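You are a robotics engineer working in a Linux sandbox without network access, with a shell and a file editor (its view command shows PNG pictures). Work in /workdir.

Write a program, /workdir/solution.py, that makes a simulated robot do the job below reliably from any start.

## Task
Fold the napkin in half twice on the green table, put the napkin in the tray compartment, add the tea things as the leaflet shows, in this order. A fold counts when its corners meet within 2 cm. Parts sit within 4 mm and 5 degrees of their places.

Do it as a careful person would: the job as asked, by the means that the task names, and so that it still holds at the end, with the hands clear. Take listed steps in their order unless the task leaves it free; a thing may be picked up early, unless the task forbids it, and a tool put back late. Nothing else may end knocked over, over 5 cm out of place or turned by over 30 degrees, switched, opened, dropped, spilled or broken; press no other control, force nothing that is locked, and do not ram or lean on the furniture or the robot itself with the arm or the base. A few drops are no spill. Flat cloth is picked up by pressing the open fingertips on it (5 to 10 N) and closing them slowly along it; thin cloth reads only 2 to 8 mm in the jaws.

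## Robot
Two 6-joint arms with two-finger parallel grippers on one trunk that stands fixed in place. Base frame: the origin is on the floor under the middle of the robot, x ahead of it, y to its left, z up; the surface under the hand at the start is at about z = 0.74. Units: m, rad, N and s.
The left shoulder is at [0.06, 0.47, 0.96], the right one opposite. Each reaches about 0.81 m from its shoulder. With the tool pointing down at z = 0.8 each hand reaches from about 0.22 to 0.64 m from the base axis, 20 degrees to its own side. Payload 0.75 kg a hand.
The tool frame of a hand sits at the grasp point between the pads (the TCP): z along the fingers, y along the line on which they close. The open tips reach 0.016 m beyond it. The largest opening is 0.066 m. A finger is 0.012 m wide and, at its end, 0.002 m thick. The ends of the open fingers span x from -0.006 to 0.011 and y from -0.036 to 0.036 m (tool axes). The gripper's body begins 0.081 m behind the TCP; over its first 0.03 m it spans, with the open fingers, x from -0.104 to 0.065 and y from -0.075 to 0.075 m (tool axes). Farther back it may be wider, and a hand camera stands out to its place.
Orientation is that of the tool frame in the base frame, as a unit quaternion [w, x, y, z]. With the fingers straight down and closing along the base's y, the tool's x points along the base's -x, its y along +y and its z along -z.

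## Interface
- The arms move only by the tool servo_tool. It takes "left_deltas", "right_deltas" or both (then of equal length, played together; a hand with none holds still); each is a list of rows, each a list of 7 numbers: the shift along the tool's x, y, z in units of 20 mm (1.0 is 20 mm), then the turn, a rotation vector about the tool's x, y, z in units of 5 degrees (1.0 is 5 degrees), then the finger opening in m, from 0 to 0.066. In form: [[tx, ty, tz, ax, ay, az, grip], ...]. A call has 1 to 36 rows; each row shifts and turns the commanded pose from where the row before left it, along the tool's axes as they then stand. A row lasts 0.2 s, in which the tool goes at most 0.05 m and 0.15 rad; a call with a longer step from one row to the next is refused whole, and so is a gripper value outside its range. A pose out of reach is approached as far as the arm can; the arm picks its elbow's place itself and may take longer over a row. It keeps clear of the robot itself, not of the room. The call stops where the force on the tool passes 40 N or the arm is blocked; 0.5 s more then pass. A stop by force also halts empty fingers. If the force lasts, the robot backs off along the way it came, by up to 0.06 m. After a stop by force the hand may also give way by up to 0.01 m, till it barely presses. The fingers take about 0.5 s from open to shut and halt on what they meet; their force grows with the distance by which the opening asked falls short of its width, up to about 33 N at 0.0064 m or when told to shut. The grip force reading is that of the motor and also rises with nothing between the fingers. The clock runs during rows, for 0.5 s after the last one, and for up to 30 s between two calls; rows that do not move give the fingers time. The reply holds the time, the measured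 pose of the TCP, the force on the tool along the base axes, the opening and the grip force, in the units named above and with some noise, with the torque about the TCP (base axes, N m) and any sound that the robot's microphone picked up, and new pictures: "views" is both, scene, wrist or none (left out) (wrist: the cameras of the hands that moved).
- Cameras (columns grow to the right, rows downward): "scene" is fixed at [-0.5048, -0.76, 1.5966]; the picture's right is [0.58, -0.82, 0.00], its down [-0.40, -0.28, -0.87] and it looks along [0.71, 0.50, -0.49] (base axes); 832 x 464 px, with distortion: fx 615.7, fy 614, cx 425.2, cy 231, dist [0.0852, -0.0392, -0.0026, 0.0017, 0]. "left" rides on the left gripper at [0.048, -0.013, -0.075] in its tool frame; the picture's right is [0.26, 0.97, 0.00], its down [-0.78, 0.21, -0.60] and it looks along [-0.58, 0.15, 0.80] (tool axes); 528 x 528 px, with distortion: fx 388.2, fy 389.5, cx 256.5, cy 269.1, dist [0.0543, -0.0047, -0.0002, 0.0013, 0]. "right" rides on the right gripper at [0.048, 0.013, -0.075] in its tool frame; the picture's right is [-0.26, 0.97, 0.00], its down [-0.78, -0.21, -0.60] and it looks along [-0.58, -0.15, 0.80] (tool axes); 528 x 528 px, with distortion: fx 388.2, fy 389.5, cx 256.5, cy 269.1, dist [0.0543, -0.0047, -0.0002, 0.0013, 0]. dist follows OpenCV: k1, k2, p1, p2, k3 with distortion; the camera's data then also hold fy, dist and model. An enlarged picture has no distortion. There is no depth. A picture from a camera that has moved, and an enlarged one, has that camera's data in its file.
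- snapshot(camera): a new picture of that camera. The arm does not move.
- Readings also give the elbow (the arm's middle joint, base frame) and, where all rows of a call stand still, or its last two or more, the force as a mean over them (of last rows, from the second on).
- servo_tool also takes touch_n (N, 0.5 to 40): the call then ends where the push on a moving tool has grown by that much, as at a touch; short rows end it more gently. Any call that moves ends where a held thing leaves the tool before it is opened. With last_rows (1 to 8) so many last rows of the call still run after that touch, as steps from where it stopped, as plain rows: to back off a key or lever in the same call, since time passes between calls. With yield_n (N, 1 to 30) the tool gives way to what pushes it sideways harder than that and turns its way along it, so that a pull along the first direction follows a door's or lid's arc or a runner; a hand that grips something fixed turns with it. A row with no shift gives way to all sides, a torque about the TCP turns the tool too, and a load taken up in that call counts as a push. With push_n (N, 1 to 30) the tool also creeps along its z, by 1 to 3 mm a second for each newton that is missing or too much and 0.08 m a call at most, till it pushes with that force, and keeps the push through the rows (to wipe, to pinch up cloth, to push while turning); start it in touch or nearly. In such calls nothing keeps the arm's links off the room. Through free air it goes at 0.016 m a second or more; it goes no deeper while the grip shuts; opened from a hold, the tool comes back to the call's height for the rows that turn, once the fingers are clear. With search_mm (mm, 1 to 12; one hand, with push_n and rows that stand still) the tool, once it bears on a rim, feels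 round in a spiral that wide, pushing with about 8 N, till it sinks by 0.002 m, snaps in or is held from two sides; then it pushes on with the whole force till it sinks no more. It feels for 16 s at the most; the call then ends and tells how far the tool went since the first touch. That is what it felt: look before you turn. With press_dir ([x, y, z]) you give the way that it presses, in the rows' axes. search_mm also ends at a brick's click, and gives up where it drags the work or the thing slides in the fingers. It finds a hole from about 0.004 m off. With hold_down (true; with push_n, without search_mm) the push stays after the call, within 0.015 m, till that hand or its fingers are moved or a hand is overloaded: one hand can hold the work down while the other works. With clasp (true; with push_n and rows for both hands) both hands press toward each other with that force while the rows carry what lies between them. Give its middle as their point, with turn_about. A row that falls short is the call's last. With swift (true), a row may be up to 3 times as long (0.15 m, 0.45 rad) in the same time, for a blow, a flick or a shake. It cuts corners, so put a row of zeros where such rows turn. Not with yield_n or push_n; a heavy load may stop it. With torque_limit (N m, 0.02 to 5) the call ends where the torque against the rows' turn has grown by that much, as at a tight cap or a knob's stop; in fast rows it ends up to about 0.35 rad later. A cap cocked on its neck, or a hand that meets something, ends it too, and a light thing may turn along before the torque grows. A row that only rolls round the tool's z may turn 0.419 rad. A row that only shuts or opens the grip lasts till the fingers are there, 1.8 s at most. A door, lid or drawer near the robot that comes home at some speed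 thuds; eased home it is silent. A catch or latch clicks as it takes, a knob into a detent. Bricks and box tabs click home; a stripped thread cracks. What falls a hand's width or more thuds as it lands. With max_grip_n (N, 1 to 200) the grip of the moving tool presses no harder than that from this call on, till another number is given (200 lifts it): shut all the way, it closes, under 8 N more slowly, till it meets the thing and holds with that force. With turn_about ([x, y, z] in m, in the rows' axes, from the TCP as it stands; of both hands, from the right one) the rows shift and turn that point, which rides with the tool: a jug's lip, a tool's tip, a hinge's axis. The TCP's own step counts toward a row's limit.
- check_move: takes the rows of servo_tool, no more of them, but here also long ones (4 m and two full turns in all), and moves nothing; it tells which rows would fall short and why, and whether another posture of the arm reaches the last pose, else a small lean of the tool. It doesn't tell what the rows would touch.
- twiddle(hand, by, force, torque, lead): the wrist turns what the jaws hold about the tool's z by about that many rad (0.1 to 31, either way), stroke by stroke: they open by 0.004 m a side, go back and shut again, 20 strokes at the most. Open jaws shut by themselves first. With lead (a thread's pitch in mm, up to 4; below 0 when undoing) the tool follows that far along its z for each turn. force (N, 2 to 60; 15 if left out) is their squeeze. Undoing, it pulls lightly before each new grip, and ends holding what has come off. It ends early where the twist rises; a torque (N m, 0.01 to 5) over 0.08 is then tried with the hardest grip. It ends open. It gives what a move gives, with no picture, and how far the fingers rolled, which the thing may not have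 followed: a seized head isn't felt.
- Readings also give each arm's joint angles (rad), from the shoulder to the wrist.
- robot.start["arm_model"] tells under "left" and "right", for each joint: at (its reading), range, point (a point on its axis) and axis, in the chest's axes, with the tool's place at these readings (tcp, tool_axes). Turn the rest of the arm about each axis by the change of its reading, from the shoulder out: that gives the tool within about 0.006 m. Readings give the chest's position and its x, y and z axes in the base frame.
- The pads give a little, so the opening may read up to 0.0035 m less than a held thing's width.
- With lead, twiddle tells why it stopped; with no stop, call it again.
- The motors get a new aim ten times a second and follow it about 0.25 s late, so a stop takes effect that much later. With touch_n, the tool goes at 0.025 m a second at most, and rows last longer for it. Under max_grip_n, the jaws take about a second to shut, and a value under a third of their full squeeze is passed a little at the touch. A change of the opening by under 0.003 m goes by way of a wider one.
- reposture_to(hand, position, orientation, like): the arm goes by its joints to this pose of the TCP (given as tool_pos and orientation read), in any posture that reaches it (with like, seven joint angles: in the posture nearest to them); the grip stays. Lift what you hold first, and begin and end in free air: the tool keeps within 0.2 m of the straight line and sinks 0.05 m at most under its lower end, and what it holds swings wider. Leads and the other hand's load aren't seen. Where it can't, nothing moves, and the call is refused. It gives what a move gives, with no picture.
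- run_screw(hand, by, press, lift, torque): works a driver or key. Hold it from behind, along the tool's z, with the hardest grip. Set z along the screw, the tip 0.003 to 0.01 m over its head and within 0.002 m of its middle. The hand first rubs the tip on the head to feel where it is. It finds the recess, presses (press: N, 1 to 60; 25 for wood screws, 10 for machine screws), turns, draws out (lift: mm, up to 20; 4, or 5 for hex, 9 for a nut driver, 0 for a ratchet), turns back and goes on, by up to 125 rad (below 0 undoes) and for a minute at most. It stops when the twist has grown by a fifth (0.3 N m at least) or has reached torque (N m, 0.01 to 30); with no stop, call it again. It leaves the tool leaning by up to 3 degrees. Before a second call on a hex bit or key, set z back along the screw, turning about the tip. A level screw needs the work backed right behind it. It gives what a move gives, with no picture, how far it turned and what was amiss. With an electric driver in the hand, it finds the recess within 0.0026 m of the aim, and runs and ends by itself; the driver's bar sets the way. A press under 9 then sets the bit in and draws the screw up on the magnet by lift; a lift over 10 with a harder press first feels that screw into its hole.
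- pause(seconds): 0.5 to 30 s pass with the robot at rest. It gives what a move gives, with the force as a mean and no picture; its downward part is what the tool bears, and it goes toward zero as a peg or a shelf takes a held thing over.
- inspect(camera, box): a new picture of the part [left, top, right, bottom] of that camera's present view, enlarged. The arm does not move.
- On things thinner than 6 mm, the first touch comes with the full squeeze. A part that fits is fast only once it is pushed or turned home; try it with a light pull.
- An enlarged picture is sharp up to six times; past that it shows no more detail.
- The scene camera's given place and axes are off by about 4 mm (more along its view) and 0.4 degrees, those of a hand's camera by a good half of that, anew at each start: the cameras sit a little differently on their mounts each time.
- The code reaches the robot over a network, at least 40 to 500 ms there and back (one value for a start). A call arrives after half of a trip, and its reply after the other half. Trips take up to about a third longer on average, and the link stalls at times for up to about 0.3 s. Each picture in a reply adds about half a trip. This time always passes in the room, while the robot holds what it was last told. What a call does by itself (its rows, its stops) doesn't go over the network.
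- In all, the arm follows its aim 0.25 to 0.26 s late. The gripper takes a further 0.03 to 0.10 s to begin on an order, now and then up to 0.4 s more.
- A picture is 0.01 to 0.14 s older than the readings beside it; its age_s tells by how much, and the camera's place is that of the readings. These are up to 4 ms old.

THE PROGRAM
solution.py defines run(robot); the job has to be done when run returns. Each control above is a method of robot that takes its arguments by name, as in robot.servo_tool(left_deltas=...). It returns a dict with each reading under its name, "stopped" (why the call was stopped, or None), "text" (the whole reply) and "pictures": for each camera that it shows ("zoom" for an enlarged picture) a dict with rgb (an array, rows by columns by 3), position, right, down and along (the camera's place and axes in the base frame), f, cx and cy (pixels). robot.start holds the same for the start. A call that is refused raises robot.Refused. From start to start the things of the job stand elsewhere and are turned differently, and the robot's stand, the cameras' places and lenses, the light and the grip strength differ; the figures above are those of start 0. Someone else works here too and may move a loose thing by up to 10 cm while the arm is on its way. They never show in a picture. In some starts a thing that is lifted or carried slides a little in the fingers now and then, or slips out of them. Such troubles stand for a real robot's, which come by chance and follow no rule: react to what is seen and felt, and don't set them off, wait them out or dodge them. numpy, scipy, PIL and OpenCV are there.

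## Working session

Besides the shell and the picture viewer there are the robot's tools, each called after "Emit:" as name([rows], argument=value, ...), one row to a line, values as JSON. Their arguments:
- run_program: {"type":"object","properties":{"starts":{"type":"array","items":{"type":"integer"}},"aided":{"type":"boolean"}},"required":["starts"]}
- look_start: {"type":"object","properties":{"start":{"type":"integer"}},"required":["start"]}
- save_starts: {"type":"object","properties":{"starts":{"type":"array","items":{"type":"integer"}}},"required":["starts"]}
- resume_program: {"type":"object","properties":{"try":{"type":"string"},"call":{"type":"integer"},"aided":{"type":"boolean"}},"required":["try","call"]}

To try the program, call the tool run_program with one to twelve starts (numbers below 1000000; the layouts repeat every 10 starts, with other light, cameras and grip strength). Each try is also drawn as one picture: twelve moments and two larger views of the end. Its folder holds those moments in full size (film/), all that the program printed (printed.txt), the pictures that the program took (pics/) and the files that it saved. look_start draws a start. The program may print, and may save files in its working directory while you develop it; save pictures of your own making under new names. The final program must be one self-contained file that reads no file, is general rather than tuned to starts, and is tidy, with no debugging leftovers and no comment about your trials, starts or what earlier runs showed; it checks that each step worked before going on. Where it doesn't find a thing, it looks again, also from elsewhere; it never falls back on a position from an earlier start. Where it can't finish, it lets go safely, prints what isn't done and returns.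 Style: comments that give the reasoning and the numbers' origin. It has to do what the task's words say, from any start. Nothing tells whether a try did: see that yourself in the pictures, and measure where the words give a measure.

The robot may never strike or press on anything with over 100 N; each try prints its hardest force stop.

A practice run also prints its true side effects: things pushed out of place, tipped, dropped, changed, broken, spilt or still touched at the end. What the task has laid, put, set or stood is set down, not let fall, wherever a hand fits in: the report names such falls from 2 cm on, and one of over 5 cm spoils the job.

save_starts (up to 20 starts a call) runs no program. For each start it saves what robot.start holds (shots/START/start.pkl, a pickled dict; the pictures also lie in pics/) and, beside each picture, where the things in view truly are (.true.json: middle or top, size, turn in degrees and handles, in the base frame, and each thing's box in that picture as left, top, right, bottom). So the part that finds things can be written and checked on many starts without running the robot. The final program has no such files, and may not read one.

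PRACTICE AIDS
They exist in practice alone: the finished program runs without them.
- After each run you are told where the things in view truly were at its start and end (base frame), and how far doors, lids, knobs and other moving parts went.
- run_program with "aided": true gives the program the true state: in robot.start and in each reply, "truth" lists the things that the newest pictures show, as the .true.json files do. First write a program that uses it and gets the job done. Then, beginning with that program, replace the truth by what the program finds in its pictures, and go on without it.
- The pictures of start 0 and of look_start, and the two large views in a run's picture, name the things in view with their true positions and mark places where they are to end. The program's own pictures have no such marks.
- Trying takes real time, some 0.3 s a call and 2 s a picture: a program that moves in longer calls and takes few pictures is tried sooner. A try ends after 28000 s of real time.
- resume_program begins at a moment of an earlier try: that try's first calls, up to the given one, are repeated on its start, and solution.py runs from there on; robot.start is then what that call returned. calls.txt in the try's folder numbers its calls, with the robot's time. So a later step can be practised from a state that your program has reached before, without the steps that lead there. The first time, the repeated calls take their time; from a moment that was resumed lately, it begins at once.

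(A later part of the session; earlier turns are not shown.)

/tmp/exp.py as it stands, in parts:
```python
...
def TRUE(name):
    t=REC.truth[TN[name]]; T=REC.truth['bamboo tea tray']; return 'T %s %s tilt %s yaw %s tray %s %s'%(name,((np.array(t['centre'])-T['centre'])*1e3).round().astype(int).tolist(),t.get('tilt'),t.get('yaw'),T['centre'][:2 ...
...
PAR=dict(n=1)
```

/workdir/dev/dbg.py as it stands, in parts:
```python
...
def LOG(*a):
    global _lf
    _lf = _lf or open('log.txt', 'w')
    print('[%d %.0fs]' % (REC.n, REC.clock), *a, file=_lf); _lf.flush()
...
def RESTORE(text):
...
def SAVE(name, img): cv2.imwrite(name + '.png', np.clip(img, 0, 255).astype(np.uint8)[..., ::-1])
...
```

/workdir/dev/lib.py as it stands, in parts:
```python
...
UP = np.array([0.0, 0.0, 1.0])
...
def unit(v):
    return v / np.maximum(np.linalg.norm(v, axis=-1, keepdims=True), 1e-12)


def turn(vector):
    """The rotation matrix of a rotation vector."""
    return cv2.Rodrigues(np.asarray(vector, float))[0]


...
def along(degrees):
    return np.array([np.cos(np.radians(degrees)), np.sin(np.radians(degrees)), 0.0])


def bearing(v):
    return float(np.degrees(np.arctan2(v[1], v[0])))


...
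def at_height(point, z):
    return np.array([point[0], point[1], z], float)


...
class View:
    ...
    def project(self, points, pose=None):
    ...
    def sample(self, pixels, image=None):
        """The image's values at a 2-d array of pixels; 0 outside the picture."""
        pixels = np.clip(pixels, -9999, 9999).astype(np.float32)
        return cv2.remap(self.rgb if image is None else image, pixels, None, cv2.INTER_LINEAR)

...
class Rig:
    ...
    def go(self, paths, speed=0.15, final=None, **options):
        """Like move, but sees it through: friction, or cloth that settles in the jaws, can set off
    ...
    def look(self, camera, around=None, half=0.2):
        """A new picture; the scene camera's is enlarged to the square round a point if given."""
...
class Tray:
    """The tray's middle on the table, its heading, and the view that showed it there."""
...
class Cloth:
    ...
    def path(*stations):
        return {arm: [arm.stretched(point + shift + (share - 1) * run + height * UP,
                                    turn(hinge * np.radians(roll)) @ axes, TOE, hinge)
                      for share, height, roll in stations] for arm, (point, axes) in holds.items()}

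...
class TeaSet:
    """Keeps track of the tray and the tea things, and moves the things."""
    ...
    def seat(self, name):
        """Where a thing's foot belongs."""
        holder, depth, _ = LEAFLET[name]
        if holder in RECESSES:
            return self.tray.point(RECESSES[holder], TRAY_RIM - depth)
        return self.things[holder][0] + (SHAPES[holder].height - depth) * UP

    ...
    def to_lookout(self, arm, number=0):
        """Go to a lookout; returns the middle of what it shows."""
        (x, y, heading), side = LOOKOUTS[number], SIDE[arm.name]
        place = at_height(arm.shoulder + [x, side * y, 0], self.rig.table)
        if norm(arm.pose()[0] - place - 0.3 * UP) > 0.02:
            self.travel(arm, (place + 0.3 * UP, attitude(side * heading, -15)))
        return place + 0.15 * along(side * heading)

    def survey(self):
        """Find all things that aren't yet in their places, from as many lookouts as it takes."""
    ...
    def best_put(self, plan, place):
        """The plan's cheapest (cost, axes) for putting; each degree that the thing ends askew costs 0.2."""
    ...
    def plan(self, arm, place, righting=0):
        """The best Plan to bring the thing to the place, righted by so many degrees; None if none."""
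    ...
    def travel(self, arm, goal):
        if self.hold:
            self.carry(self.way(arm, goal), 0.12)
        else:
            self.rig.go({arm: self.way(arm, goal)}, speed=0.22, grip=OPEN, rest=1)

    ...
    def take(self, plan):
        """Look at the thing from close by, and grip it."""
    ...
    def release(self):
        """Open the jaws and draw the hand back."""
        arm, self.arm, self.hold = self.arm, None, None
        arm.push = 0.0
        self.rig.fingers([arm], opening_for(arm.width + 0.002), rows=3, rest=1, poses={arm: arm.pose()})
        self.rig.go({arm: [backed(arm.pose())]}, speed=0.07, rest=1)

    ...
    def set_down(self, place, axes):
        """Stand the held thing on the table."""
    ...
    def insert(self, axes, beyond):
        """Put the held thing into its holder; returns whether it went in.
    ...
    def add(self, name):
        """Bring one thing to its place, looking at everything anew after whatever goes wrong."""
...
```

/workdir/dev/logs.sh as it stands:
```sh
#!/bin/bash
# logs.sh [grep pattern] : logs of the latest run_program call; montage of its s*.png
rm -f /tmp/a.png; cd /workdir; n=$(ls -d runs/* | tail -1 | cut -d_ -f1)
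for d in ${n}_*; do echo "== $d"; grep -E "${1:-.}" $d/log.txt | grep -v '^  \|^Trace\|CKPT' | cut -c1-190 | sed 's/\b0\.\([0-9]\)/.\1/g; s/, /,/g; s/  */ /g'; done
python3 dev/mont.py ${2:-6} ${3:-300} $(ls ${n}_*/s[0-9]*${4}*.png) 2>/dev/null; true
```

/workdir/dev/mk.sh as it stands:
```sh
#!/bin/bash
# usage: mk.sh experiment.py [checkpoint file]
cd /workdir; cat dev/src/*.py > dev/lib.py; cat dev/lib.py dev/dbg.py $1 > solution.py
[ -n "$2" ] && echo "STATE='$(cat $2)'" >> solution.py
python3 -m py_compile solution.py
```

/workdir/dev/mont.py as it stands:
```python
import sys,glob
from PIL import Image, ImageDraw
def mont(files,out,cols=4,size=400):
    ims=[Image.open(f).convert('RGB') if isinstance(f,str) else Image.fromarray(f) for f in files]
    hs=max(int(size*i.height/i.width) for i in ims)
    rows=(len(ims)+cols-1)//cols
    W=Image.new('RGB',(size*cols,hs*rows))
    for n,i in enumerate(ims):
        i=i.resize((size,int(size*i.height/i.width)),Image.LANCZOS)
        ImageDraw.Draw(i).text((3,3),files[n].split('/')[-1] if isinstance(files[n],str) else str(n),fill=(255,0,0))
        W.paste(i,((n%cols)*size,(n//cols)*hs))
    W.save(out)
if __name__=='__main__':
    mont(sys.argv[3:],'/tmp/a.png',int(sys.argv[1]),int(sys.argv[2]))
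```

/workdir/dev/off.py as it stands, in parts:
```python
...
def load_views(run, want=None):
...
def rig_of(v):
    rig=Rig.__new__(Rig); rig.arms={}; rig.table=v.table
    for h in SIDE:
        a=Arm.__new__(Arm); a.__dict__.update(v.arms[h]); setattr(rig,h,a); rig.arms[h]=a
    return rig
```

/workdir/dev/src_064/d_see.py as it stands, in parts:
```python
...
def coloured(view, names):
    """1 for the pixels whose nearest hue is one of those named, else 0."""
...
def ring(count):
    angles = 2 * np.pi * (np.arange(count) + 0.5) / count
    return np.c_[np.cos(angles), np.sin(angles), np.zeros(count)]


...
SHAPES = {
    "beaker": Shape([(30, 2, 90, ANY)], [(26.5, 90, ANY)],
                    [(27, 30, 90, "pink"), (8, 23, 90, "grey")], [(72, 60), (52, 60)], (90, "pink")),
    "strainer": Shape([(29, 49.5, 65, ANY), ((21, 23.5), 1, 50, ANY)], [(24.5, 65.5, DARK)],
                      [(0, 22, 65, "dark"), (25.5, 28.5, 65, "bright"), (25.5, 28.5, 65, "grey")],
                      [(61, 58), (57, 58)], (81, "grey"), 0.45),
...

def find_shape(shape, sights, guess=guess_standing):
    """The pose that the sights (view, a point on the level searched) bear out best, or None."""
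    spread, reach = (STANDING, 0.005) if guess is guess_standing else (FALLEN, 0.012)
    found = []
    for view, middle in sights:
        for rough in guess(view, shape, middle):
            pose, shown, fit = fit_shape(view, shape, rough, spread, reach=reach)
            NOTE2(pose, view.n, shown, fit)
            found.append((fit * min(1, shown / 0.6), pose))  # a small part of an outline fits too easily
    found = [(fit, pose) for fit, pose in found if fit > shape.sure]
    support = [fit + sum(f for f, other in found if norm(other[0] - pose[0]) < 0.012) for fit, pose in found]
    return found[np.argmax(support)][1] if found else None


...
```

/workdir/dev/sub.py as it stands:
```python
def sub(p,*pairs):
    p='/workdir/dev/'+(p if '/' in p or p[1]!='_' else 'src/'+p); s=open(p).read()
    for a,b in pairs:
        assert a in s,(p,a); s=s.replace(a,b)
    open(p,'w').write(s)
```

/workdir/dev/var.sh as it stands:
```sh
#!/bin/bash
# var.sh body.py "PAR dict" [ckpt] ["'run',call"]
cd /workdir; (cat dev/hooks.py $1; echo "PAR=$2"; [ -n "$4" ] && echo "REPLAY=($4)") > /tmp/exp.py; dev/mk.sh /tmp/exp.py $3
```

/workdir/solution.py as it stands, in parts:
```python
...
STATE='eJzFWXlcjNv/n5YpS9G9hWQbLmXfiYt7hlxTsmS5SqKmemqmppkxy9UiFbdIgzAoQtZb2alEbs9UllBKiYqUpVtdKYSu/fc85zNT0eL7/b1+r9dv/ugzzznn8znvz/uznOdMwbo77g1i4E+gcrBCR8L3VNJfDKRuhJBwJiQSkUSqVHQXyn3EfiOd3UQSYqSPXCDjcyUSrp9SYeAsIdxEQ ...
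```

Emit:
resume_program(try="071_start136", call=157, aided=true)

```text
start 136: the program ran to its end; ended at 629 s after 116 calls; force stops 0; side effects: none; picture: runs/072_start136/film.png
truly, at the start (base frame, m): napkin middle [0.474, 0.04, 0.74], its own corners [[0.306, 0.191, 0.74], [0.323, -0.128, 0.74], [0.642, -0.112, 0.74], [0.625, 0.208, 0.74]], 100% lying open; green table top [0.614, 0.0, 0.74], turned -90.0 degrees; tray compartment top [0.418, -0.315, 0.746], turned -90.0 degrees; pink tea beaker middle [0.613, 0.382, 0.785], turned -85.0 degrees; steel tea strainer middle [0.499, 0.394, 0.773], turned -53.0 degrees; panda lid middle [0.314, 0.399, 0.759], turned -66.0 degrees; green tea caddy middle [0.637, 0.272, 0.771], turned -109.0 degrees; yellow sugar pot middle [0.549, 0.305, 0.766], turned -92.0 degrees; yellow sugar lid middle [0.319, 0.262, 0.755], turned -98.0 degrees; pink sticker tin middle [0.384, 1.035, 0.748], turned -6.0 degrees; bamboo tea tray middle [0.466, -0.315, 0.752], turned -90.0 degrees; yellow crayon pack middle [0.524, 1.03, 0.748], turned 5.0 degrees
truly, at the end (base frame, m): napkin middle [0.417, -0.311, 0.752], its own corners [[0.477, -0.244, 0.749], [0.477, -0.248, 0.748], [0.475, -0.248, 0.748], [0.48, -0.246, 0.746]], 19% lying open; green table top [0.614, 0.0, 0.74], turned -90.0 degrees; tray compartment top [0.416, -0.316, 0.746], turned -90.0 degrees; pink tea beaker middle [0.582, -0.232, 0.791], turned 73.0 degrees; steel tea strainer middle [0.499, 0.394, 0.773], turned -53.0 degrees; panda lid middle [0.314, 0.399, 0.759], turned -66.0 degrees; green tea caddy middle [0.585, 0.259, 0.771], turned -108.0 degrees; yellow sugar pot middle [0.549, 0.305, 0.766], turned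 -92.0 degrees; yellow sugar lid middle [0.319, 0.262, 0.755], turned -98.0 degrees; bamboo tea tray middle [0.464, -0.315, 0.752], turned -90.0 degrees; tea tray leaflet middle [0.772, -0.272, 0.873], turned -86.0 degrees
```

```bash
cd /workdir; dev/logs.sh | grep -v "survey \['\|tray TRUE"
```

```text
== runs/072_start136
[177 367s] second pass (array([.6886,.3188,.7711]),array([ .5134,-.8581, .0074]))
[177 367s] sits [.1056 .5508 .023 ] [ 29.4 -49.2] .0
[177 367s] plan left beaker inf None
[177 367s] plan right beaker inf None
[177 367s] plan left beaker 46.1042 [(-239,34),(-44,25)]
[180 393s] measure beaker [-.0037 .0004 .0025] [ 31.3 -48. ] 1.0 .7738
[182 397s] gripped .0645 .0 [ .0156 -.0033 .0442]
[182 397s] TROUBLE the beaker could not be gripped
[207 449s] second pass (array([.687 ,.3131,.7718]),array([ .6811,-.7322,-.0065]))
[207 449s] sits [.1039 .5451 .0236] [ 39. -42.] .0
[207 449s] plan left beaker inf None
[207 449s] plan right beaker inf None
[207 449s] plan left beaker 32.1286 [(-227,38),(-14,30)]
[210 473s] measure beaker [-.0005 .0022 .0009] [ 38.7 -42.2] .8333 .7143
[214 480s] gripped .0585 32.4 [ .0015 -.0016 .0011]
[216 487s] hold [.001 .0004 .0007] [ .2 -2. .1] .675 .7407
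[218 490s] set [ .0531 -.0137 .0332]
[240 537s] second pass (array([.4219,.1082,.7766]),array([-.9654, .2604,-.0121]))
[240 537s] sits [-.1611 .3401 .0285] [-55.3 14.9] .0
[240 537s] plan left beaker 10.4733 [(-15,54),(-75,30)]
[243 564s] measure beaker [-.0012 .007 -.0055] [-55.7 13.3] .7391 .8235
[247 572s] gripped .0585 32.5 [ .0011 -.0012 -.0008]
[249 576s] hold [ .0012 -.0015 .0033] [1.5 1.8 .8] .6354 1.0
[251 580s] set [ .0019 -.0058 .0022]
[257 595s] survey []
[257 595s] sits [-.2229 .326 -.0061] [-0. 0.] .0
[257 595s] plan right beaker 4.2793 [(62,20),(17,20)]
[260 604s] measure beaker [-.0002 .0003 -0. ] [ 0. -0.] .8696 .9917
[263 609s] gripped .0583 32.9 [.0008 .0011 .0012]
[265 614s] hold [-.0001 -.0001 -0. ] [-.2 .1 .1] .6884 .9684
[265 614s] measure left recess [-.0026 -.0022 -.0001] [ 0. -0.] .5417 1.0
[268 620s] over [-.0013 -.0007 -.0027]
[270 625s] in [-0. 0. -.001] [-12. -7.1 6.5]
[273 629s] measure beaker [.0005 .0003 .0003] [ 0. -0.] .8043 1.0
[273 629s] sits [ .0005 .0003 -.0007] [ 0. -0.] .0
[273 629s] T beaker [118,83,39] tilt 0 yaw 73.0 tray [.464,-.315] -90.0
[273 629s] real time 393.9841148853302 cpu 65.993466803
```

```bash
cd /workdir; cat > dev/e34b.py <<'E'
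class Up(Exception): pass
def main(robot):
    rig,ex=RESTORE(STATE); tea=TeaSet(rig,Tray(*ex['tray'],None),np.array([0.345,0,rig.table]))
    tea.things={'beaker':(tea.seat('beaker'),np.eye(3))}; tea.done=['beaker']
    def put_in(plan): raise Up()
    tea.put_in=put_in
    for n,xy,heading,home in PAR['cases']:
        tea.name=n; tea.survey(); arm=rig.left; place=np.array([*xy,rig.table]); plan=tea.plan(arm,place); tea.take(plan)
        axes=tea.best_put(plan,place)[1]; tea.travel(arm,(place+0.095*UP,axes))
        axes=turn(np.cross(UP,along(heading))*np.radians(PAR.get('tilt',50)))@axes
        rig.go({arm:[(place+0.075*UP,axes)]},speed=0.05,rest=1); tea.release(); tea.to_lookout(arm); rig.look('left'); LOG('DROPPED',TRUE(n))
        try: tea.add(n)
        except Up:
            LOG('UP',TRUE(n)); place=np.array([*home,rig.table]); plan=tea.plan(arm,place)
            if plan: tea.take(plan); tea.set_down(place,tea.best_put(plan,place)[1])
        except Trouble as t: LOG('FAILED',t,TRUE(n))
E
dev/var.sh dev/e34b.py "dict(cases=[('strainer',(.45,.14),150,(.5,.4)),('sugar pot',(.45,.12),60,(.55,.3)),('caddy',(.42,.1),220,(.62,.42))])" runs/071_start136/ckpt_n157.txt
```

```text
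(no output)
```

Emit:
resume_program(try="071_start136", call=157, aided=true)

```text
start 136: the program ran to its end; ended at 654 s after 127 calls; force stops 0; side effects: tea sugar is still touched; picture: runs/073_start136/film.png
truly, at the start (base frame, m): napkin middle [0.474, 0.04, 0.74], its own corners [[0.306, 0.191, 0.74], [0.323, -0.128, 0.74], [0.642, -0.112, 0.74], [0.625, 0.208, 0.74]], 100% lying open; green table top [0.614, 0.0, 0.74], turned -90.0 degrees; tray compartment top [0.418, -0.315, 0.746], turned -90.0 degrees; pink tea beaker middle [0.613, 0.382, 0.785], turned -85.0 degrees; steel tea strainer middle [0.499, 0.394, 0.773], turned -53.0 degrees; panda lid middle [0.314, 0.399, 0.759], turned -66.0 degrees; green tea caddy middle [0.637, 0.272, 0.771], turned -109.0 degrees; yellow sugar pot middle [0.549, 0.305, 0.766], turned -92.0 degrees; yellow sugar lid middle [0.319, 0.262, 0.755], turned -98.0 degrees; pink sticker tin middle [0.384, 1.035, 0.748], turned -6.0 degrees; bamboo tea tray middle [0.466, -0.315, 0.752], turned -90.0 degrees; yellow crayon pack middle [0.524, 1.03, 0.748], turned 5.0 degrees
truly, at the end (base frame, m): napkin middle [0.419, -0.311, 0.752], its own corners [[0.479, -0.244, 0.749], [0.479, -0.248, 0.748], [0.477, -0.248, 0.748], [0.482, -0.246, 0.746]], 19% lying open; green table top [0.614, 0.0, 0.74], turned -90.0 degrees; tray compartment top [0.418, -0.315, 0.746], turned -90.0 degrees; pink tea beaker middle [0.708, 0.283, 0.77], turned -147.0 degrees; green tea caddy middle [0.636, 0.27, 0.771], turned -110.0 degrees; yellow sugar pot middle [0.469, 0.2, 0.769], turned -157.0 degrees; yellow sugar lid middle [0.319, 0.262, 0.755], turned -98.0 degrees; bamboo tea tray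 middle [0.466, -0.315, 0.752], turned -90.0 degrees
solution.py", line 1621, in carry
    raise Trouble(f"the {self.name} slipped from the hand")
<run_path>.Trouble: the sugar pot slipped from the hand
```

```bash
cd /workdir; dev/logs.sh | grep -v "survey \[\|tray TRUE\|sits"
```

```text
== runs/073_start136
[159 327s] plan left strainer 1.0132 [(-10,5),(-40,5)]
[161 331s] measure strainer [ .0006 .0004 -.0003] [0. 0.] 1.0 .7895
[165 338s] gripped .0568 32.9 [ .0012 -.0008 .0014]
[171 355s] DROPPED T strainer [-22,482,14] tilt 81 yaw -39.0 tray [.466,-.315] -90.0
[190 395s] second pass (array([.4725,.1389,.7696]),array([-.8052, .5644, .1821]))
[190 395s] plan left strainer 17.4517 [(-217,32),(6,50)]
[193 438s] measure strainer [-.0023 .009 -.0125] [-45.2 34. ] 1.0 .4828
[197 446s] gripped .0559 32.7 [-.0005 -.0013 .0014]
[201 464s] hold [-.001 -.0019 .0018] [ 1.1 -7.6 -1.6] .6738 .7158
[203 468s] set [ .004 -.0002 .0013]
[209 480s] plan right strainer 13.2045 [(63,20),(18,20)]
[209 480s] UP T strainer [-114,415,21] tilt 0 yaw -163.0 tray [.466,-.315] -90.0
[209 480s] plan left strainer 1.0888 [(-52,5),(-7,5)]
[211 485s] measure strainer [-.0002 .0007 -.0006] [ 0. -0.] 1.0 .8056
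[215 492s] gripped .0568 33.5 [ .0002 -.0023 .0014]
[217 497s] hold [-.0003 .0007 .0001] [-.6 .3 .1] .8559 .8416
[219 501s] set [ .0005 .0003 -.0006]
[223 507s] plan left sugar pot 1.2707 [(-19,5),(-49,5)]
[225 512s] measure sugar pot [-.0005 .0005 -.0002] [-0. 0.] 1.0 .975
[229 518s] gripped .0469 32.3 [ .0015 -.0009 0. ]
[235 534s] DROPPED T sugar pot [-13,361,12] tilt 90 yaw -177.0 tray [.466,-.315] -90.0
[254 573s] second pass (array([.4544,.0164,.7655]),array([-.0271, .9996,-.0054]))
[254 573s] plan left sugar pot 9.6038 [(-88,50),(-49,30)]
[257 599s] measure sugar pot [-.0003 -.0019 .0005] [-2.7 57.2] 1.0 .625
[261 606s] gripped .0471 29.1 [.002 0. .0014]
[263 611s] hold [-.0001 -0. -.0027] [-.1 -1.8 -.1] .7917 .6526
[265 614s] set [ .0058 -.0056 .0003]
[277 640s] plan right sugar pot 7.1561 [(63,20),(3,20)]
[277 640s] UP T sugar pot [-115,408,14] tilt 180 yaw -165.0 tray [.466,-.315] -90.0
[277 640s] plan left sugar pot 1.1288 [(-52,5),(-22,5)]
[279 644s] measure sugar pot [-.0001 -0. .0002] [-0. 0.] 1.0 .5167
[283 651s] gripped .0471 30.0 [ .0008 -.0007 -.0006]
[284 654s] STOPPED stopped in row 11 (left hand): the held thing left the tool; the commanded pose is now the measured one
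[284 654s] Traceback (most recent call last):
<run_path>.Up
During handling of the above exception,another exception occurred:
<run_path>.Trouble: the sugar pot slipped from the hand
[284 654s] real time 439.7431011199951 cpu 66.538972543ls: cannot access 'runs/073_*/s[0-9]**.png': No such file or directory
```

```bash
cd /workdir/dev; cat > /tmp/s.py <<'E'
from sub import sub
sub('d_see.py',('''def find_shape(shape, sights, guess=guess_standing):
''','''def top_evidence(view, shape, pose):
    """Above 0 if the top's colours show where the pose has it, below 0 if they should but don't."""
    share = seen = 1.0
    for inner, outer, height, hues in shape.patches:
        points = np.linspace(inner, outer, 4)[:, None, None] * ring(16) + height * UP
        pixels = view.project(pose[0] + points @ pose[1].T)
        share *= view.sample(pixels, coloured(view, hues) * view.clear).mean()
        seen *= view.sample(pixels, view.clear).mean()
    return max(0, unit(view.place - pose[0]) @ pose[1][:, 2] - 0.2) * (share - 0.15 * seen)


def find_shape(shape, sights, guess=guess_standing):
'''),
('''    return found[np.argmax(support)][1] if found else None
''','''    if guess is guess_fallen:    # the outline of a drum doesn't tell its two ends apart
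        support = [fits * np.exp(3 * sum(top_evidence(view, shape, pose) for view, _ in sights))
                   for fits, (_, pose) in zip(support, found)]
    return found[np.argmax(support)][1] if found else None
'''))
E
PYTHONPATH=. python3 /tmp/s.py; cat > /tmp/t.py <<'E'
import sys,re; sys.path.insert(0,'/workdir/dev')
from off import *
for run,name,a,b in (('073_start136','sugar pot',236,254),('073_start136','strainer',172,190),('072_start136','beaker',158,177),('072_start136','beaker',221,240)):
    V=load_views('/workdir/runs/'+run,lambda d:a<=d['n']<=b and d['caller'][-1]=='survey'); S=[]
    for v in V:
        p,r=rig_of(v).arms[v.camera].pose(v.joints); S.append((v,at_height(p,v.table)+.15*along(bearing(r[:,1])-90)))
    sh=SHAPES[name]; pose=find_shape(sh,S,guess_fallen); flip=(pose[0]+pose[1][:,2]*sh.height,pose[1]*[1,-1,-1])
    print(name,pose[0],pose[1][:,2]); print(np.array([[top_evidence(v,sh,p) for v in V] for p in (pose,flip)]).round(2))
E
python3 /tmp/t.py
```

```text
sugar pot [0.453  0.0716 0.7642] [ 0.0315 -0.9995 -0.0037]
[[ 0.   -0.    0.   -0.   -0.    0.    0.35  0.    0.    0.34]
 [ 0.   -0.08  0.   -0.01 -0.06  0.   -0.    0.    0.   -0.  ]]
strainer [0.4705 0.1468 0.7633] [-0.7898  0.5924  0.1588]
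[[-0.    0.01  0.    0.01  0.01  0.    0.    0.    0.   -0.  ]
 [ 0.   -0.    0.   -0.   -0.    0.   -0.    0.    0.   -0.03]]
beaker [0.6818 0.3187 0.7751] [ 0.5554 -0.8312 -0.0259]
[[-0.    0.   -0.   -0.   -0.    0.    0.    0.    0.   -0.01]
 [ 0.04  0.   -0.06  0.    0.04  0.    0.    0.    0.    0.  ]]
beaker [0.3308 0.136  0.772 ] [ 0.9707 -0.2399 -0.0104]
[[ 0.   -0.    0.   -0.    0.01  0.   -0.    0.    0.    0.04]
 [-0.02 -0.01  0.   -0.01  0.    0.   -0.    0.    0.   -0.  ]]
```

```bash
cd /workdir/dev; cat > /tmp/t.py <<'E'
import sys,re; sys.path.insert(0,'/workdir/dev')
from off import *
pal=np.array([[255,255,255],[100,160,130],[255,150,200],[200,160,0],[255,255,0],[150,255,0],[0,120,0],[150,90,30]],np.float32)
os.system('rm /tmp/m_*'); j=0
for run,name,a,b in (('072_start136','beaker',158,177),('072_start136','beaker',221,240)):
    V=load_views('/workdir/runs/'+run,lambda d:a<=d['n']<=b and d['caller'][-1]=='survey'); S=[]
    for v in V:
        c=v.project(np.array(v.truth['pink tea beaker']['centre'])).astype(int); coloured(v,'grey')
        if min(c)<0 or max(c)>528: continue
        im=np.hstack([cv2.getRectSubPix(x,(140,140),tuple(float(t) for t in c)) for x in (v.rgb,pal[v.hues]*v.clear[...,None])]); SAVE('/tmp/m_%d'%v.n,im)
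E
python3 /tmp/t.py; python3 mont.py 4 480 /tmp/m_*
```

```text
(no output)
```

View /tmp/a.png

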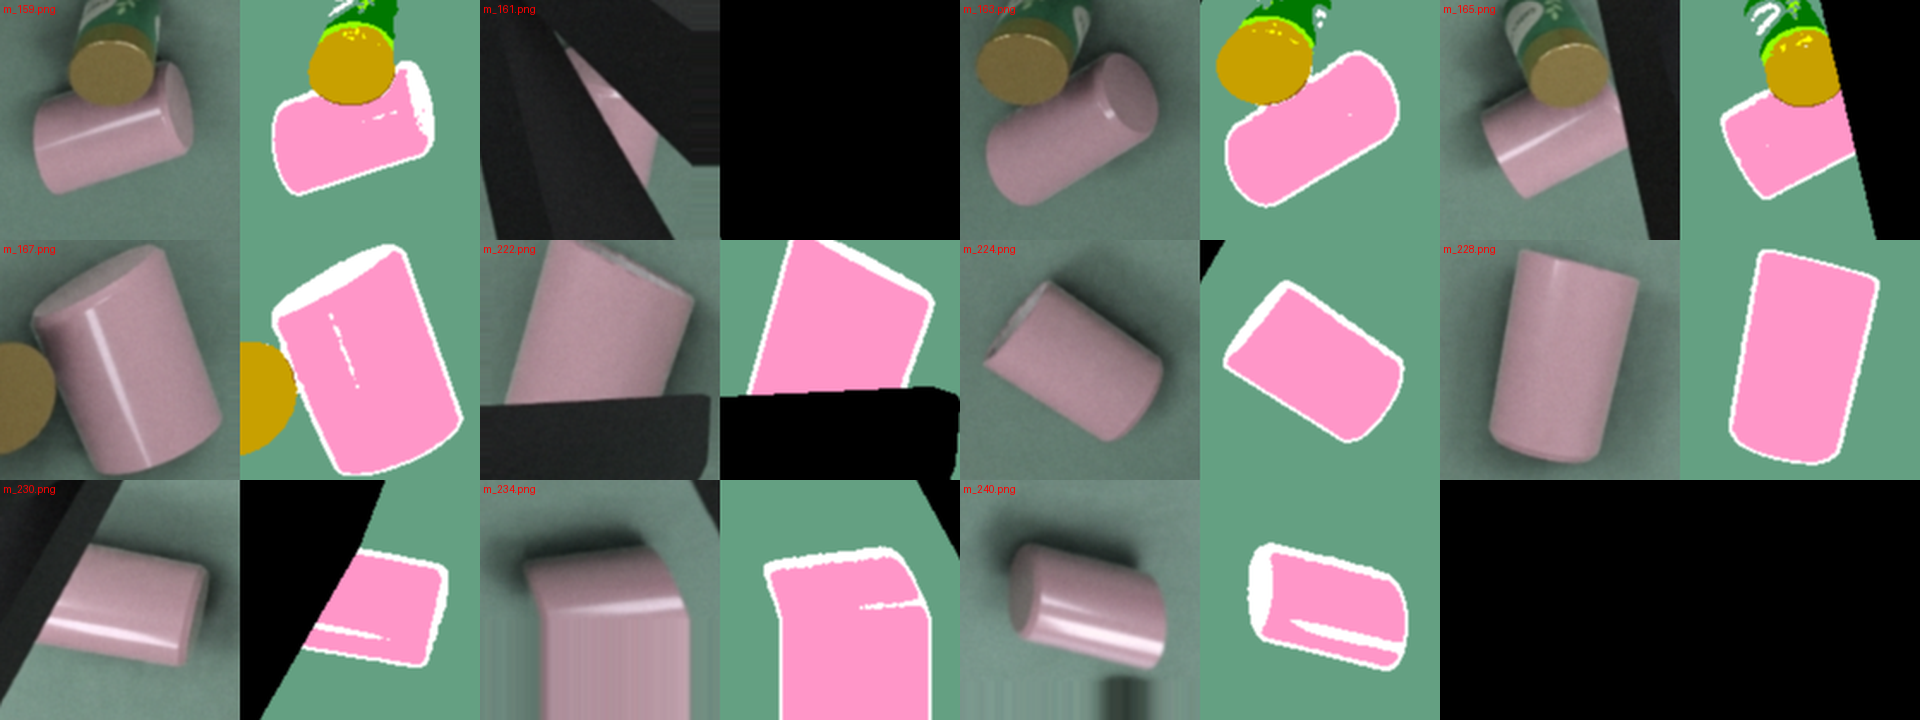

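```bash
cd /workdir/dev; ls; wc -l src/*.py; grep -n "top_evidence" -n src/*.py
```

```text
M.npy
cal.py
casts.py
cl.py
cl2.py
corners.py
dbg.py
e1.py
e10b.py
e11b.py
e12b.py
e13b.py
e14b.py
e15b.py
e16b.py
e17b.py
e18b.py
e19b.py
e2.py
e20b.py
e21b.py
e22b.py
e23b.py
e24b.py
e25b.py
e26b.py
e27b.py
e28b.py
e29b.py
e3.py
e30b.py
e31b.py
e32b.py
e33b.py
e34b.py
e4.py
e5.py
e6.py
e7.py
e8.py
e9b.py
f.sh
fit.py
fits.py
heights.py
hooks.py
kt.py
last.sh
lib.py
lib0.py
logs.sh
mk.sh
mont.py
off.py
shapetest.py
sing.py
sq.sh
src
src_041
src_050b
src_054
src_064
stage2.py
stage3.py
stage4.py
stage5.py
stage6.py
stages.py
sub.py
tp.pkl
truepose.py
undef.py
var.sh
  148 src/a_geom.py
  374 src/b_arm.py
  177 src/c_calib.py
  247 src/d_see.py
   61 src/e_tray.py
  344 src/f_napkin.py
  442 src/g_tea.py
   45 src/h_run.py
 1838 total
src/d_see.py:203:def top_evidence(view, shape, pose):
src/d_see.py:226:        support = [fits * np.exp(3 * sum(top_evidence(view, shape, pose) for view, _ in sights))
```

```bash
cd /workdir/dev; cat src/d_see.py
```

```text
# ---------------------------------------------------------------- seeing round things
#
# A colour is told by its hue, (log red/green, log blue/green) after white balance on the
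# napkin, which shade and exposure hardly change. The hues were measured in pictures.

HUES = {"grey": (0.0, 0.0), "table": (-0.19, -0.09), "pink": (0.20, 0.06), "gold": (0.13, -0.49),
        "yellow": (0.10, -0.74), "lime": (-0.32, -0.56), "green": (-0.62, -0.24), "wood": (0.27, -0.42)}

# Tones: weights on log red, green and blue whose sum falls on the way out across an outline.
# Glossy things mirror what is round them, so on most outlines any change of colour counts.
GREEN, DARK, ANY = (-0.8, 0.8, 0), (-0.3, -0.3, -0.3), (0, 0, 0)

# How far a rough pose may be off along x, y, z (m) and about them (rad).
STANDING = [0.01, 0.01, 0.001, 1e-4, 1e-4, 1e-4]
UPRIGHT = [0.01, 0.01, 0.01, 1e-4, 1e-4, 1e-4]
LOOSE = [0.004, 0.004, 0.004, 0.06, 0.06, 1e-4]
FALLEN = [0.02, 0.02, 0.004, 0.05, 0.05, 0.3]


def coloured(view, names):
    """1 for the pixels whose nearest hue is one of those named, else 0."""
    if names in ("dark", "bright"):
        dark = view.logs[..., 1] < np.percentile(view.logs[::4, ::4, 1], 70) - 0.6
        return np.float32(dark == (names == "dark"))
    if view.hues is None:
        hue = view.logs[..., ::2] - view.logs[..., 1:2]
        view.hues = np.argmin([((hue - np.float32(h)) ** 2).sum(2) for h in HUES.values()], 0)
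    return np.float32([name in names.split() for name in HUES])[view.hues]


def ring(count):
    angles = 2 * np.pi * (np.arange(count) + 0.5) / count
    return np.c_[np.cos(angles), np.sin(angles), np.zeros(count)]


class Shape:
    """A round thing, given in mm from the middle of its foot.

    drums: (radius or both radii, bottom, top, tone) of its parts; those with a tone show an
    outline. circles: (radius, height, tone) of lines seen from above. patches: (inner and outer
    radius, height, hues) of level rings by which it is recognised standing. grips: the (height,
    width) where the pads hold it, standing and fallen. fallen: its tilt and hues then.
    sure: a share of fitting outline midway between its own and that of things that look alike."""

    def __init__(self, drums, circles, patches=(), grips=((0, 0),), fallen=None, sure=0.55):
        self.drums = [(np.ones(2) * r / 1e3, np.array([a, b]) / 1e3, tone) for r, a, b, tone in drums]
        self.circles = [(r / 1e3, z / 1e3, tone) for r, z, tone in circles]
        self.patches = [(a / 1e3, b / 1e3, z / 1e3, hues) for a, b, z, hues in patches]
        self.grips, self.fallen, self.sure = np.array(grips) / 1e3, fallen, sure
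        self.radius, self.height = (max(np.max(part[k]) for part in self.drums + self.circles) for k in (0, 1))

    def points(self, pose):
        """For each drum, points round both its edges."""
        edges = [np.concatenate([r * ring(16) + z * UP for r, z in zip(*drum[:2])]) for drum in self.drums]
        return pose[0] + np.array(edges) @ pose[1].T

    def hides(self, points, eye, margin):
        """Which points the shape, grown by the margin, hides from the eye; all in its own frame."""
        way = points[:, None] + unit(eye - points)[:, None] * np.geomspace(5e-4, 0.2, 70)[:, None]
        off_axis, z = np.hypot(way[..., 0], way[..., 1]), way[..., 2]
        hidden = np.zeros(len(points), bool)
        for radii, ends, _ in self.drums:
            inside = (off_axis < np.interp(z, ends, radii) + margin) & (z > ends[0] - margin) & (z < ends[1] + margin)
            hidden |= inside.any(1)
        return hidden

    def outline(self, eye):
        """Points of the lines seen from the eye; for each the way along, a way out and the tone."""
        lines, around = [], ring(48)
        for radius, z, tone in self.circles:
            lines.append((radius * around + z * UP, np.cross(UP, around), around, tone))
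        for radii, ends, tone in self.drums:
            if tone is None:
                continue
            # An edge belongs to the outline where either the wall shows or the end, but not both.
            reach = np.polyval(np.polyfit(ends, radii, 1), eye[2])  # the wall's radius, were it at eye level
            facing = around @ eye > reach
            for radius, z, end_shows in zip(radii, ends, (eye[2] < ends[0], eye[2] > ends[1])):
                edge = around[facing != end_shows]
                lines.append((radius * edge + z * UP, np.cross(UP, edge), edge, tone))
            if abs(reach) < norm(eye[:2]):
                heights = np.arange(ends[0] + 0.003, ends[1] - 0.002, 0.004)[:, None]
                for side in (1, -1):
                    out = along(bearing(eye) + side * np.degrees(np.arccos(reach / norm(eye[:2]))))
                    lines.append((np.interp(heights, ends, radii) * out + heights * UP, UP, out, tone))
        columns = np.array([np.concatenate([line[k] + 0 * line[0] for line in lines]) for k in range(4)])
        return columns[:, ~self.hides(columns[0], eye, -0.0004)]


def find_edges(view, pixels, normals, tones, reach):
    """Along each normal, the place within reach (px) where the tone falls most, and by how much."""
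    steps = np.arange(-reach - 2, reach + 2.1, 0.5)
    line = pixels[:, None] + normals[:, None] * steps[:, None]
    logs, clear = view.sample(line, view.logs), view.sample(line, view.clear) > 0.99
    change = logs[:, :-6] - logs[:, 6:] + logs[:, 2:-4] - logs[:, 4:-2]
    size = np.linalg.norm(change - 0.75 * change.mean(2, keepdims=True), axis=2)  # hue counts more than light
    fall = np.where(tones.any(1)[:, None], (change * tones[:, None]).sum(2), size) * clear[:, :-6] * clear[:, 6:]
    # Of two falls that are both plain, the one nearer to the expected place is the likelier.
    best = 1 + (np.tanh(fall / 0.6) * (1 - 0.3 * (steps[3:-3] / reach) ** 2))[:, 1:-1].argmax(1)
    rows = np.arange(len(line))
    for _ in range(3):
        best = np.clip(best + fall[rows[:, None], best[:, None] + [-1, 0, 1]].argmax(1) - 1, 1, fall.shape[1] - 2)
    a, b, c = (fall[rows, best + k] for k in (-1, 0, 1))
    offset = steps[3 + best] + 0.5 * np.clip((c - a) / np.maximum(4 * b - 2 * a - 2 * c, 1e-6), -1, 1)
    return pixels + normals * offset[:, None], b, clear[:, len(steps) // 2 + np.arange(-4, 5)].all(1)


def fit_shape(view, shape, pose, spread, others=(), reach=0.008):
    """Fit the outline to the picture, from a rough pose (foot, axes) that may be off by spread.

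    others are (shape, pose) of things that may hide it. Returns the pose, the share of the
    outline that could show, and the share of that which does."""
    x = np.zeros(6)

    def posed(x):
        axes = turn(x[3:]) @ pose[1]
        return pose[0] + x[:3] + shape.grips[0, 0] * (pose[1] - axes)[:, 2], axes

    scale = view.focal[0] / norm(pose[0] + pose[1][:, 2] * shape.height - view.place)  # px per m
    for width in np.maximum(np.round(scale * reach * np.array([1, 0.5, 0.25, 0.12])), 3):
        foot, axes = posed(x)
        points, runs, outs, tones = shape.outline((view.place - foot) @ axes)
        placed = foot + points @ axes.T
        pixels, normals = view.normals(placed, runs @ axes.T)
        normals *= np.sign(((view.project(placed + 1e-3 * outs @ axes.T) - pixels) * normals).sum(1))[:, None]
        edges, falls, shown = find_edges(view, pixels, normals, tones, width)
        for other, (p, r) in others:
            shown &= ~other.hides((placed - p) @ r, (view.place - p) @ r, 0.002)
        good = shown & (falls > 0.09)
        if good.sum() < 10:
            return pose, shown.mean(), 0.0

        def misfit(x):
            foot, axes = posed(x)
            return ((view.project(foot + points[good] @ axes.T) - edges[good]) * normals[good]).sum(1)

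        # Neighbouring points err alike, so each counts as if it were 3 pixels uncertain.
        x = best_fit(lambda x: misfit(x) / 3, x, 0.2, 3, np.zeros(6), spread)
    fitting = np.abs(misfit(x)) < max(1.2, 0.0005 * scale)
    view.dbg = (edges[good], fitting, points[good], outs[good], normals[good], tones[good])
    return posed(x), shown.mean(), fitting.sum() / shown.sum()


# The tea things and the tray's recesses, measured in close pictures.
SHAPES = {
    "beaker": Shape([(30, 2, 90, ANY)], [(26.5, 90, ANY)],
                    [(27, 30, 90, "pink"), (8, 23, 90, "grey")], [(72, 60), (52, 60)], (90, "pink")),
    "strainer": Shape([(29, 49.5, 65, ANY), ((21, 23.5), 1, 50, ANY)], [(24.5, 65.5, DARK)],
                      [(0, 22, 65, "dark"), (25.5, 28.5, 65, "bright"), (25.5, 28.5, 65, "grey")],
                      [(61, 58), (57, 58)], (81, "grey"), 0.45),
    "panda lid": Shape([(30, 7.5, 10, ANY), (23, 0, 7.5, None), (12, 16, 39, None)], [],
                       [(17, 28, 9, "pink"), (0, 9, 27, "grey")], [(28, 24), (9, 60)], (130, "pink"), 0.75),
    "caddy": Shape([(25, 47.5, 62.5, ANY), (24.5, 1, 48, GREEN)], [],
                   [(0, 12, 63, "gold wood"), (16, 23, 63, "gold wood")], [(52, 50), (36, 49)],
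                   (90, "green lime gold"), 0.45),
    "sugar pot": Shape([(24, 2, 52, ANY)], [(20.5, 52, ANY)],
                       [(21, 24, 52, "yellow gold"), (0, 17, 52, "grey")], [(41, 48), (32, 48)],
                       (90, "yellow gold")),
    "sugar lid": Shape([(24, 5.5, 8, ANY), (19, 0, 5.5, None), (8.7, 23, 26, ANY), (5, 8, 30, None)], [],
                       [(12, 22, 8, "yellow gold"), (0, 6, 25, "lime green")], [(26, 17), (7, 48)],
                       (130, "yellow gold")),
    "left recess": Shape([(30.7, 0, 24, None)], [(30.7, 24, DARK)]),
    "middle recess": Shape([(25.8, 0, 24, None)], [(25.8, 24, DARK)]),
    "right recess": Shape([(24.8, 0, 24, None)], [(24.8, 24, DARK)]),
}


def peaks(grid, score, least):
    """The places of a score's three highest peaks, as far as they pass least."""
    for _ in range(3):
        _, best, _, cell = cv2.minMaxLoc(score)
        if best > least:
            yield grid.point(cell)
        cv2.circle(score, cell, round(0.025 / grid.step), 0, -1)


def guess_standing(view, shape, middle):
    """Rough poses in which the shape may stand on the level of this point, going by its colours."""
    grid = Grid(middle, 0.34, 0.002)
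    radii = grid.step * np.hypot(*np.mgrid[-20:21, -20:21])
    score = 1.0
    for inner, outer, height, hues in shape.patches:
        kernel = np.float32((radii >= inner) & (radii <= outer))
        shown = view.sample(view.project(grid.points() + height * UP), coloured(view, hues) * view.clear)
        score = score * cv2.filter2D(shown, -1, kernel / kernel.sum(), borderType=cv2.BORDER_CONSTANT)
    return [(place, np.eye(3)) for place in peaks(grid, cv2.GaussianBlur(score, (0, 0), 0.7), 0.15)]


def guess_fallen(view, shape, middle):
    """The same for lying on its side, turned any way, or upside down."""
    tilt, hues = shape.fallen
    grid = Grid(middle + 0.025 * UP, 0.34, 0.002)  # every thing lies about 5 cm high and wide
    shown = view.sample(view.project(grid.points()), coloured(view, hues) * view.clear)
    for place in peaks(grid, cv2.GaussianBlur(shown, (0, 0), 8) - cv2.GaussianBlur(shown, (0, 0), 20), 0.3):
        for heading, angle in [(heading, tilt) for heading in range(0, 360, 20)] + [(0, 179)]:
            axes = turn(UP * np.radians(heading)) @ turn([0, np.radians(angle), 0])
            points = np.concatenate(shape.points((0, axes)))
            yield at_height(place - (points.min(0) + points.max(0)) / 2, middle[2] - points[:, 2].min()), axes


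def top_evidence(view, shape, pose):
    """Above 0 if the top's colours show where the pose has it, below 0 if they should but don't."""
    share = seen = 1.0
    for inner, outer, height, hues in shape.patches:
        points = np.linspace(inner, outer, 4)[:, None, None] * ring(16) + height * UP
        pixels = view.project(pose[0] + points @ pose[1].T)
        share *= view.sample(pixels, coloured(view, hues) * view.clear).mean()
        seen *= view.sample(pixels, view.clear).mean()
    return max(0, unit(view.place - pose[0]) @ pose[1][:, 2] - 0.2) * (share - 0.15 * seen)


def find_shape(shape, sights, guess=guess_standing):
    """The pose that the sights (view, a point on the level searched) bear out best, or None."""
    spread, reach = (STANDING, 0.005) if guess is guess_standing else (FALLEN, 0.012)
    found = []
    for view, middle in sights:
        for rough in guess(view, shape, middle):
            pose, shown, fit = fit_shape(view, shape, rough, spread, reach=reach)
            NOTE2(pose, view.n, shown, fit)
            found.append((fit * min(1, shown / 0.6), pose))  # a small part of an outline fits too easily
    found = [(fit, pose) for fit, pose in found if fit > shape.sure]
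    support = [fit + sum(f for f, other in found if norm(other[0] - pose[0]) < 0.012) for fit, pose in found]
    if guess is guess_fallen:    # the outline of a drum doesn't tell its two ends apart
        support = [fits * np.exp(3 * sum(top_evidence(view, shape, pose) for view, _ in sights))
                   for fits, (_, pose) in zip(support, found)]
    return found[np.argmax(support)][1] if found else None


def refit(view, shape, pose, spread, others=()):
    """Like fit_shape, for a thing that is mostly where it is expected but may be 15 mm off."""
    fits = [fit_shape(view, shape, pose, spread, others, reach) for reach in (0.003, 0.008, 0.016)]
    return fits[np.argmax([fit[2] - 0.03 * k for k, fit in enumerate(fits)])]


def find_face(view, pose):
    """The panda lid's pose with its x axis where the panda looks, going by its ears and eyes."""
    marks = 1e-3 * np.array([(0, y, 35) for y in (-10, -8, -6, 6, 8, 10)] + [(10.8, y, 28.5) for y in (-4.6, 4.6)])
    head = pose[0] + 0.027 * pose[1][:, 2]
    light = cv2.GaussianBlur(view.rgb[..., 0], (0, 0), 0.001 * view.focal[0] / norm(head - view.place))
    axes = np.array([pose[1] @ turn(UP * np.radians(angle)) for angle in range(360)])
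    points = pose[0] + marks @ axes.transpose(0, 2, 1)
    shades = view.sample(view.project(points), light)
    # The ears stand up and always show; the eyes only do on the camera's side of the head.
    shown = ((unit(points - head) @ unit(view.place - head)) > 0.1) | (marks[:, 0] == 0)
    return pose[0], axes[((0.6 * np.median(shades) - shades) * shown).sum(1).argmax()]
```

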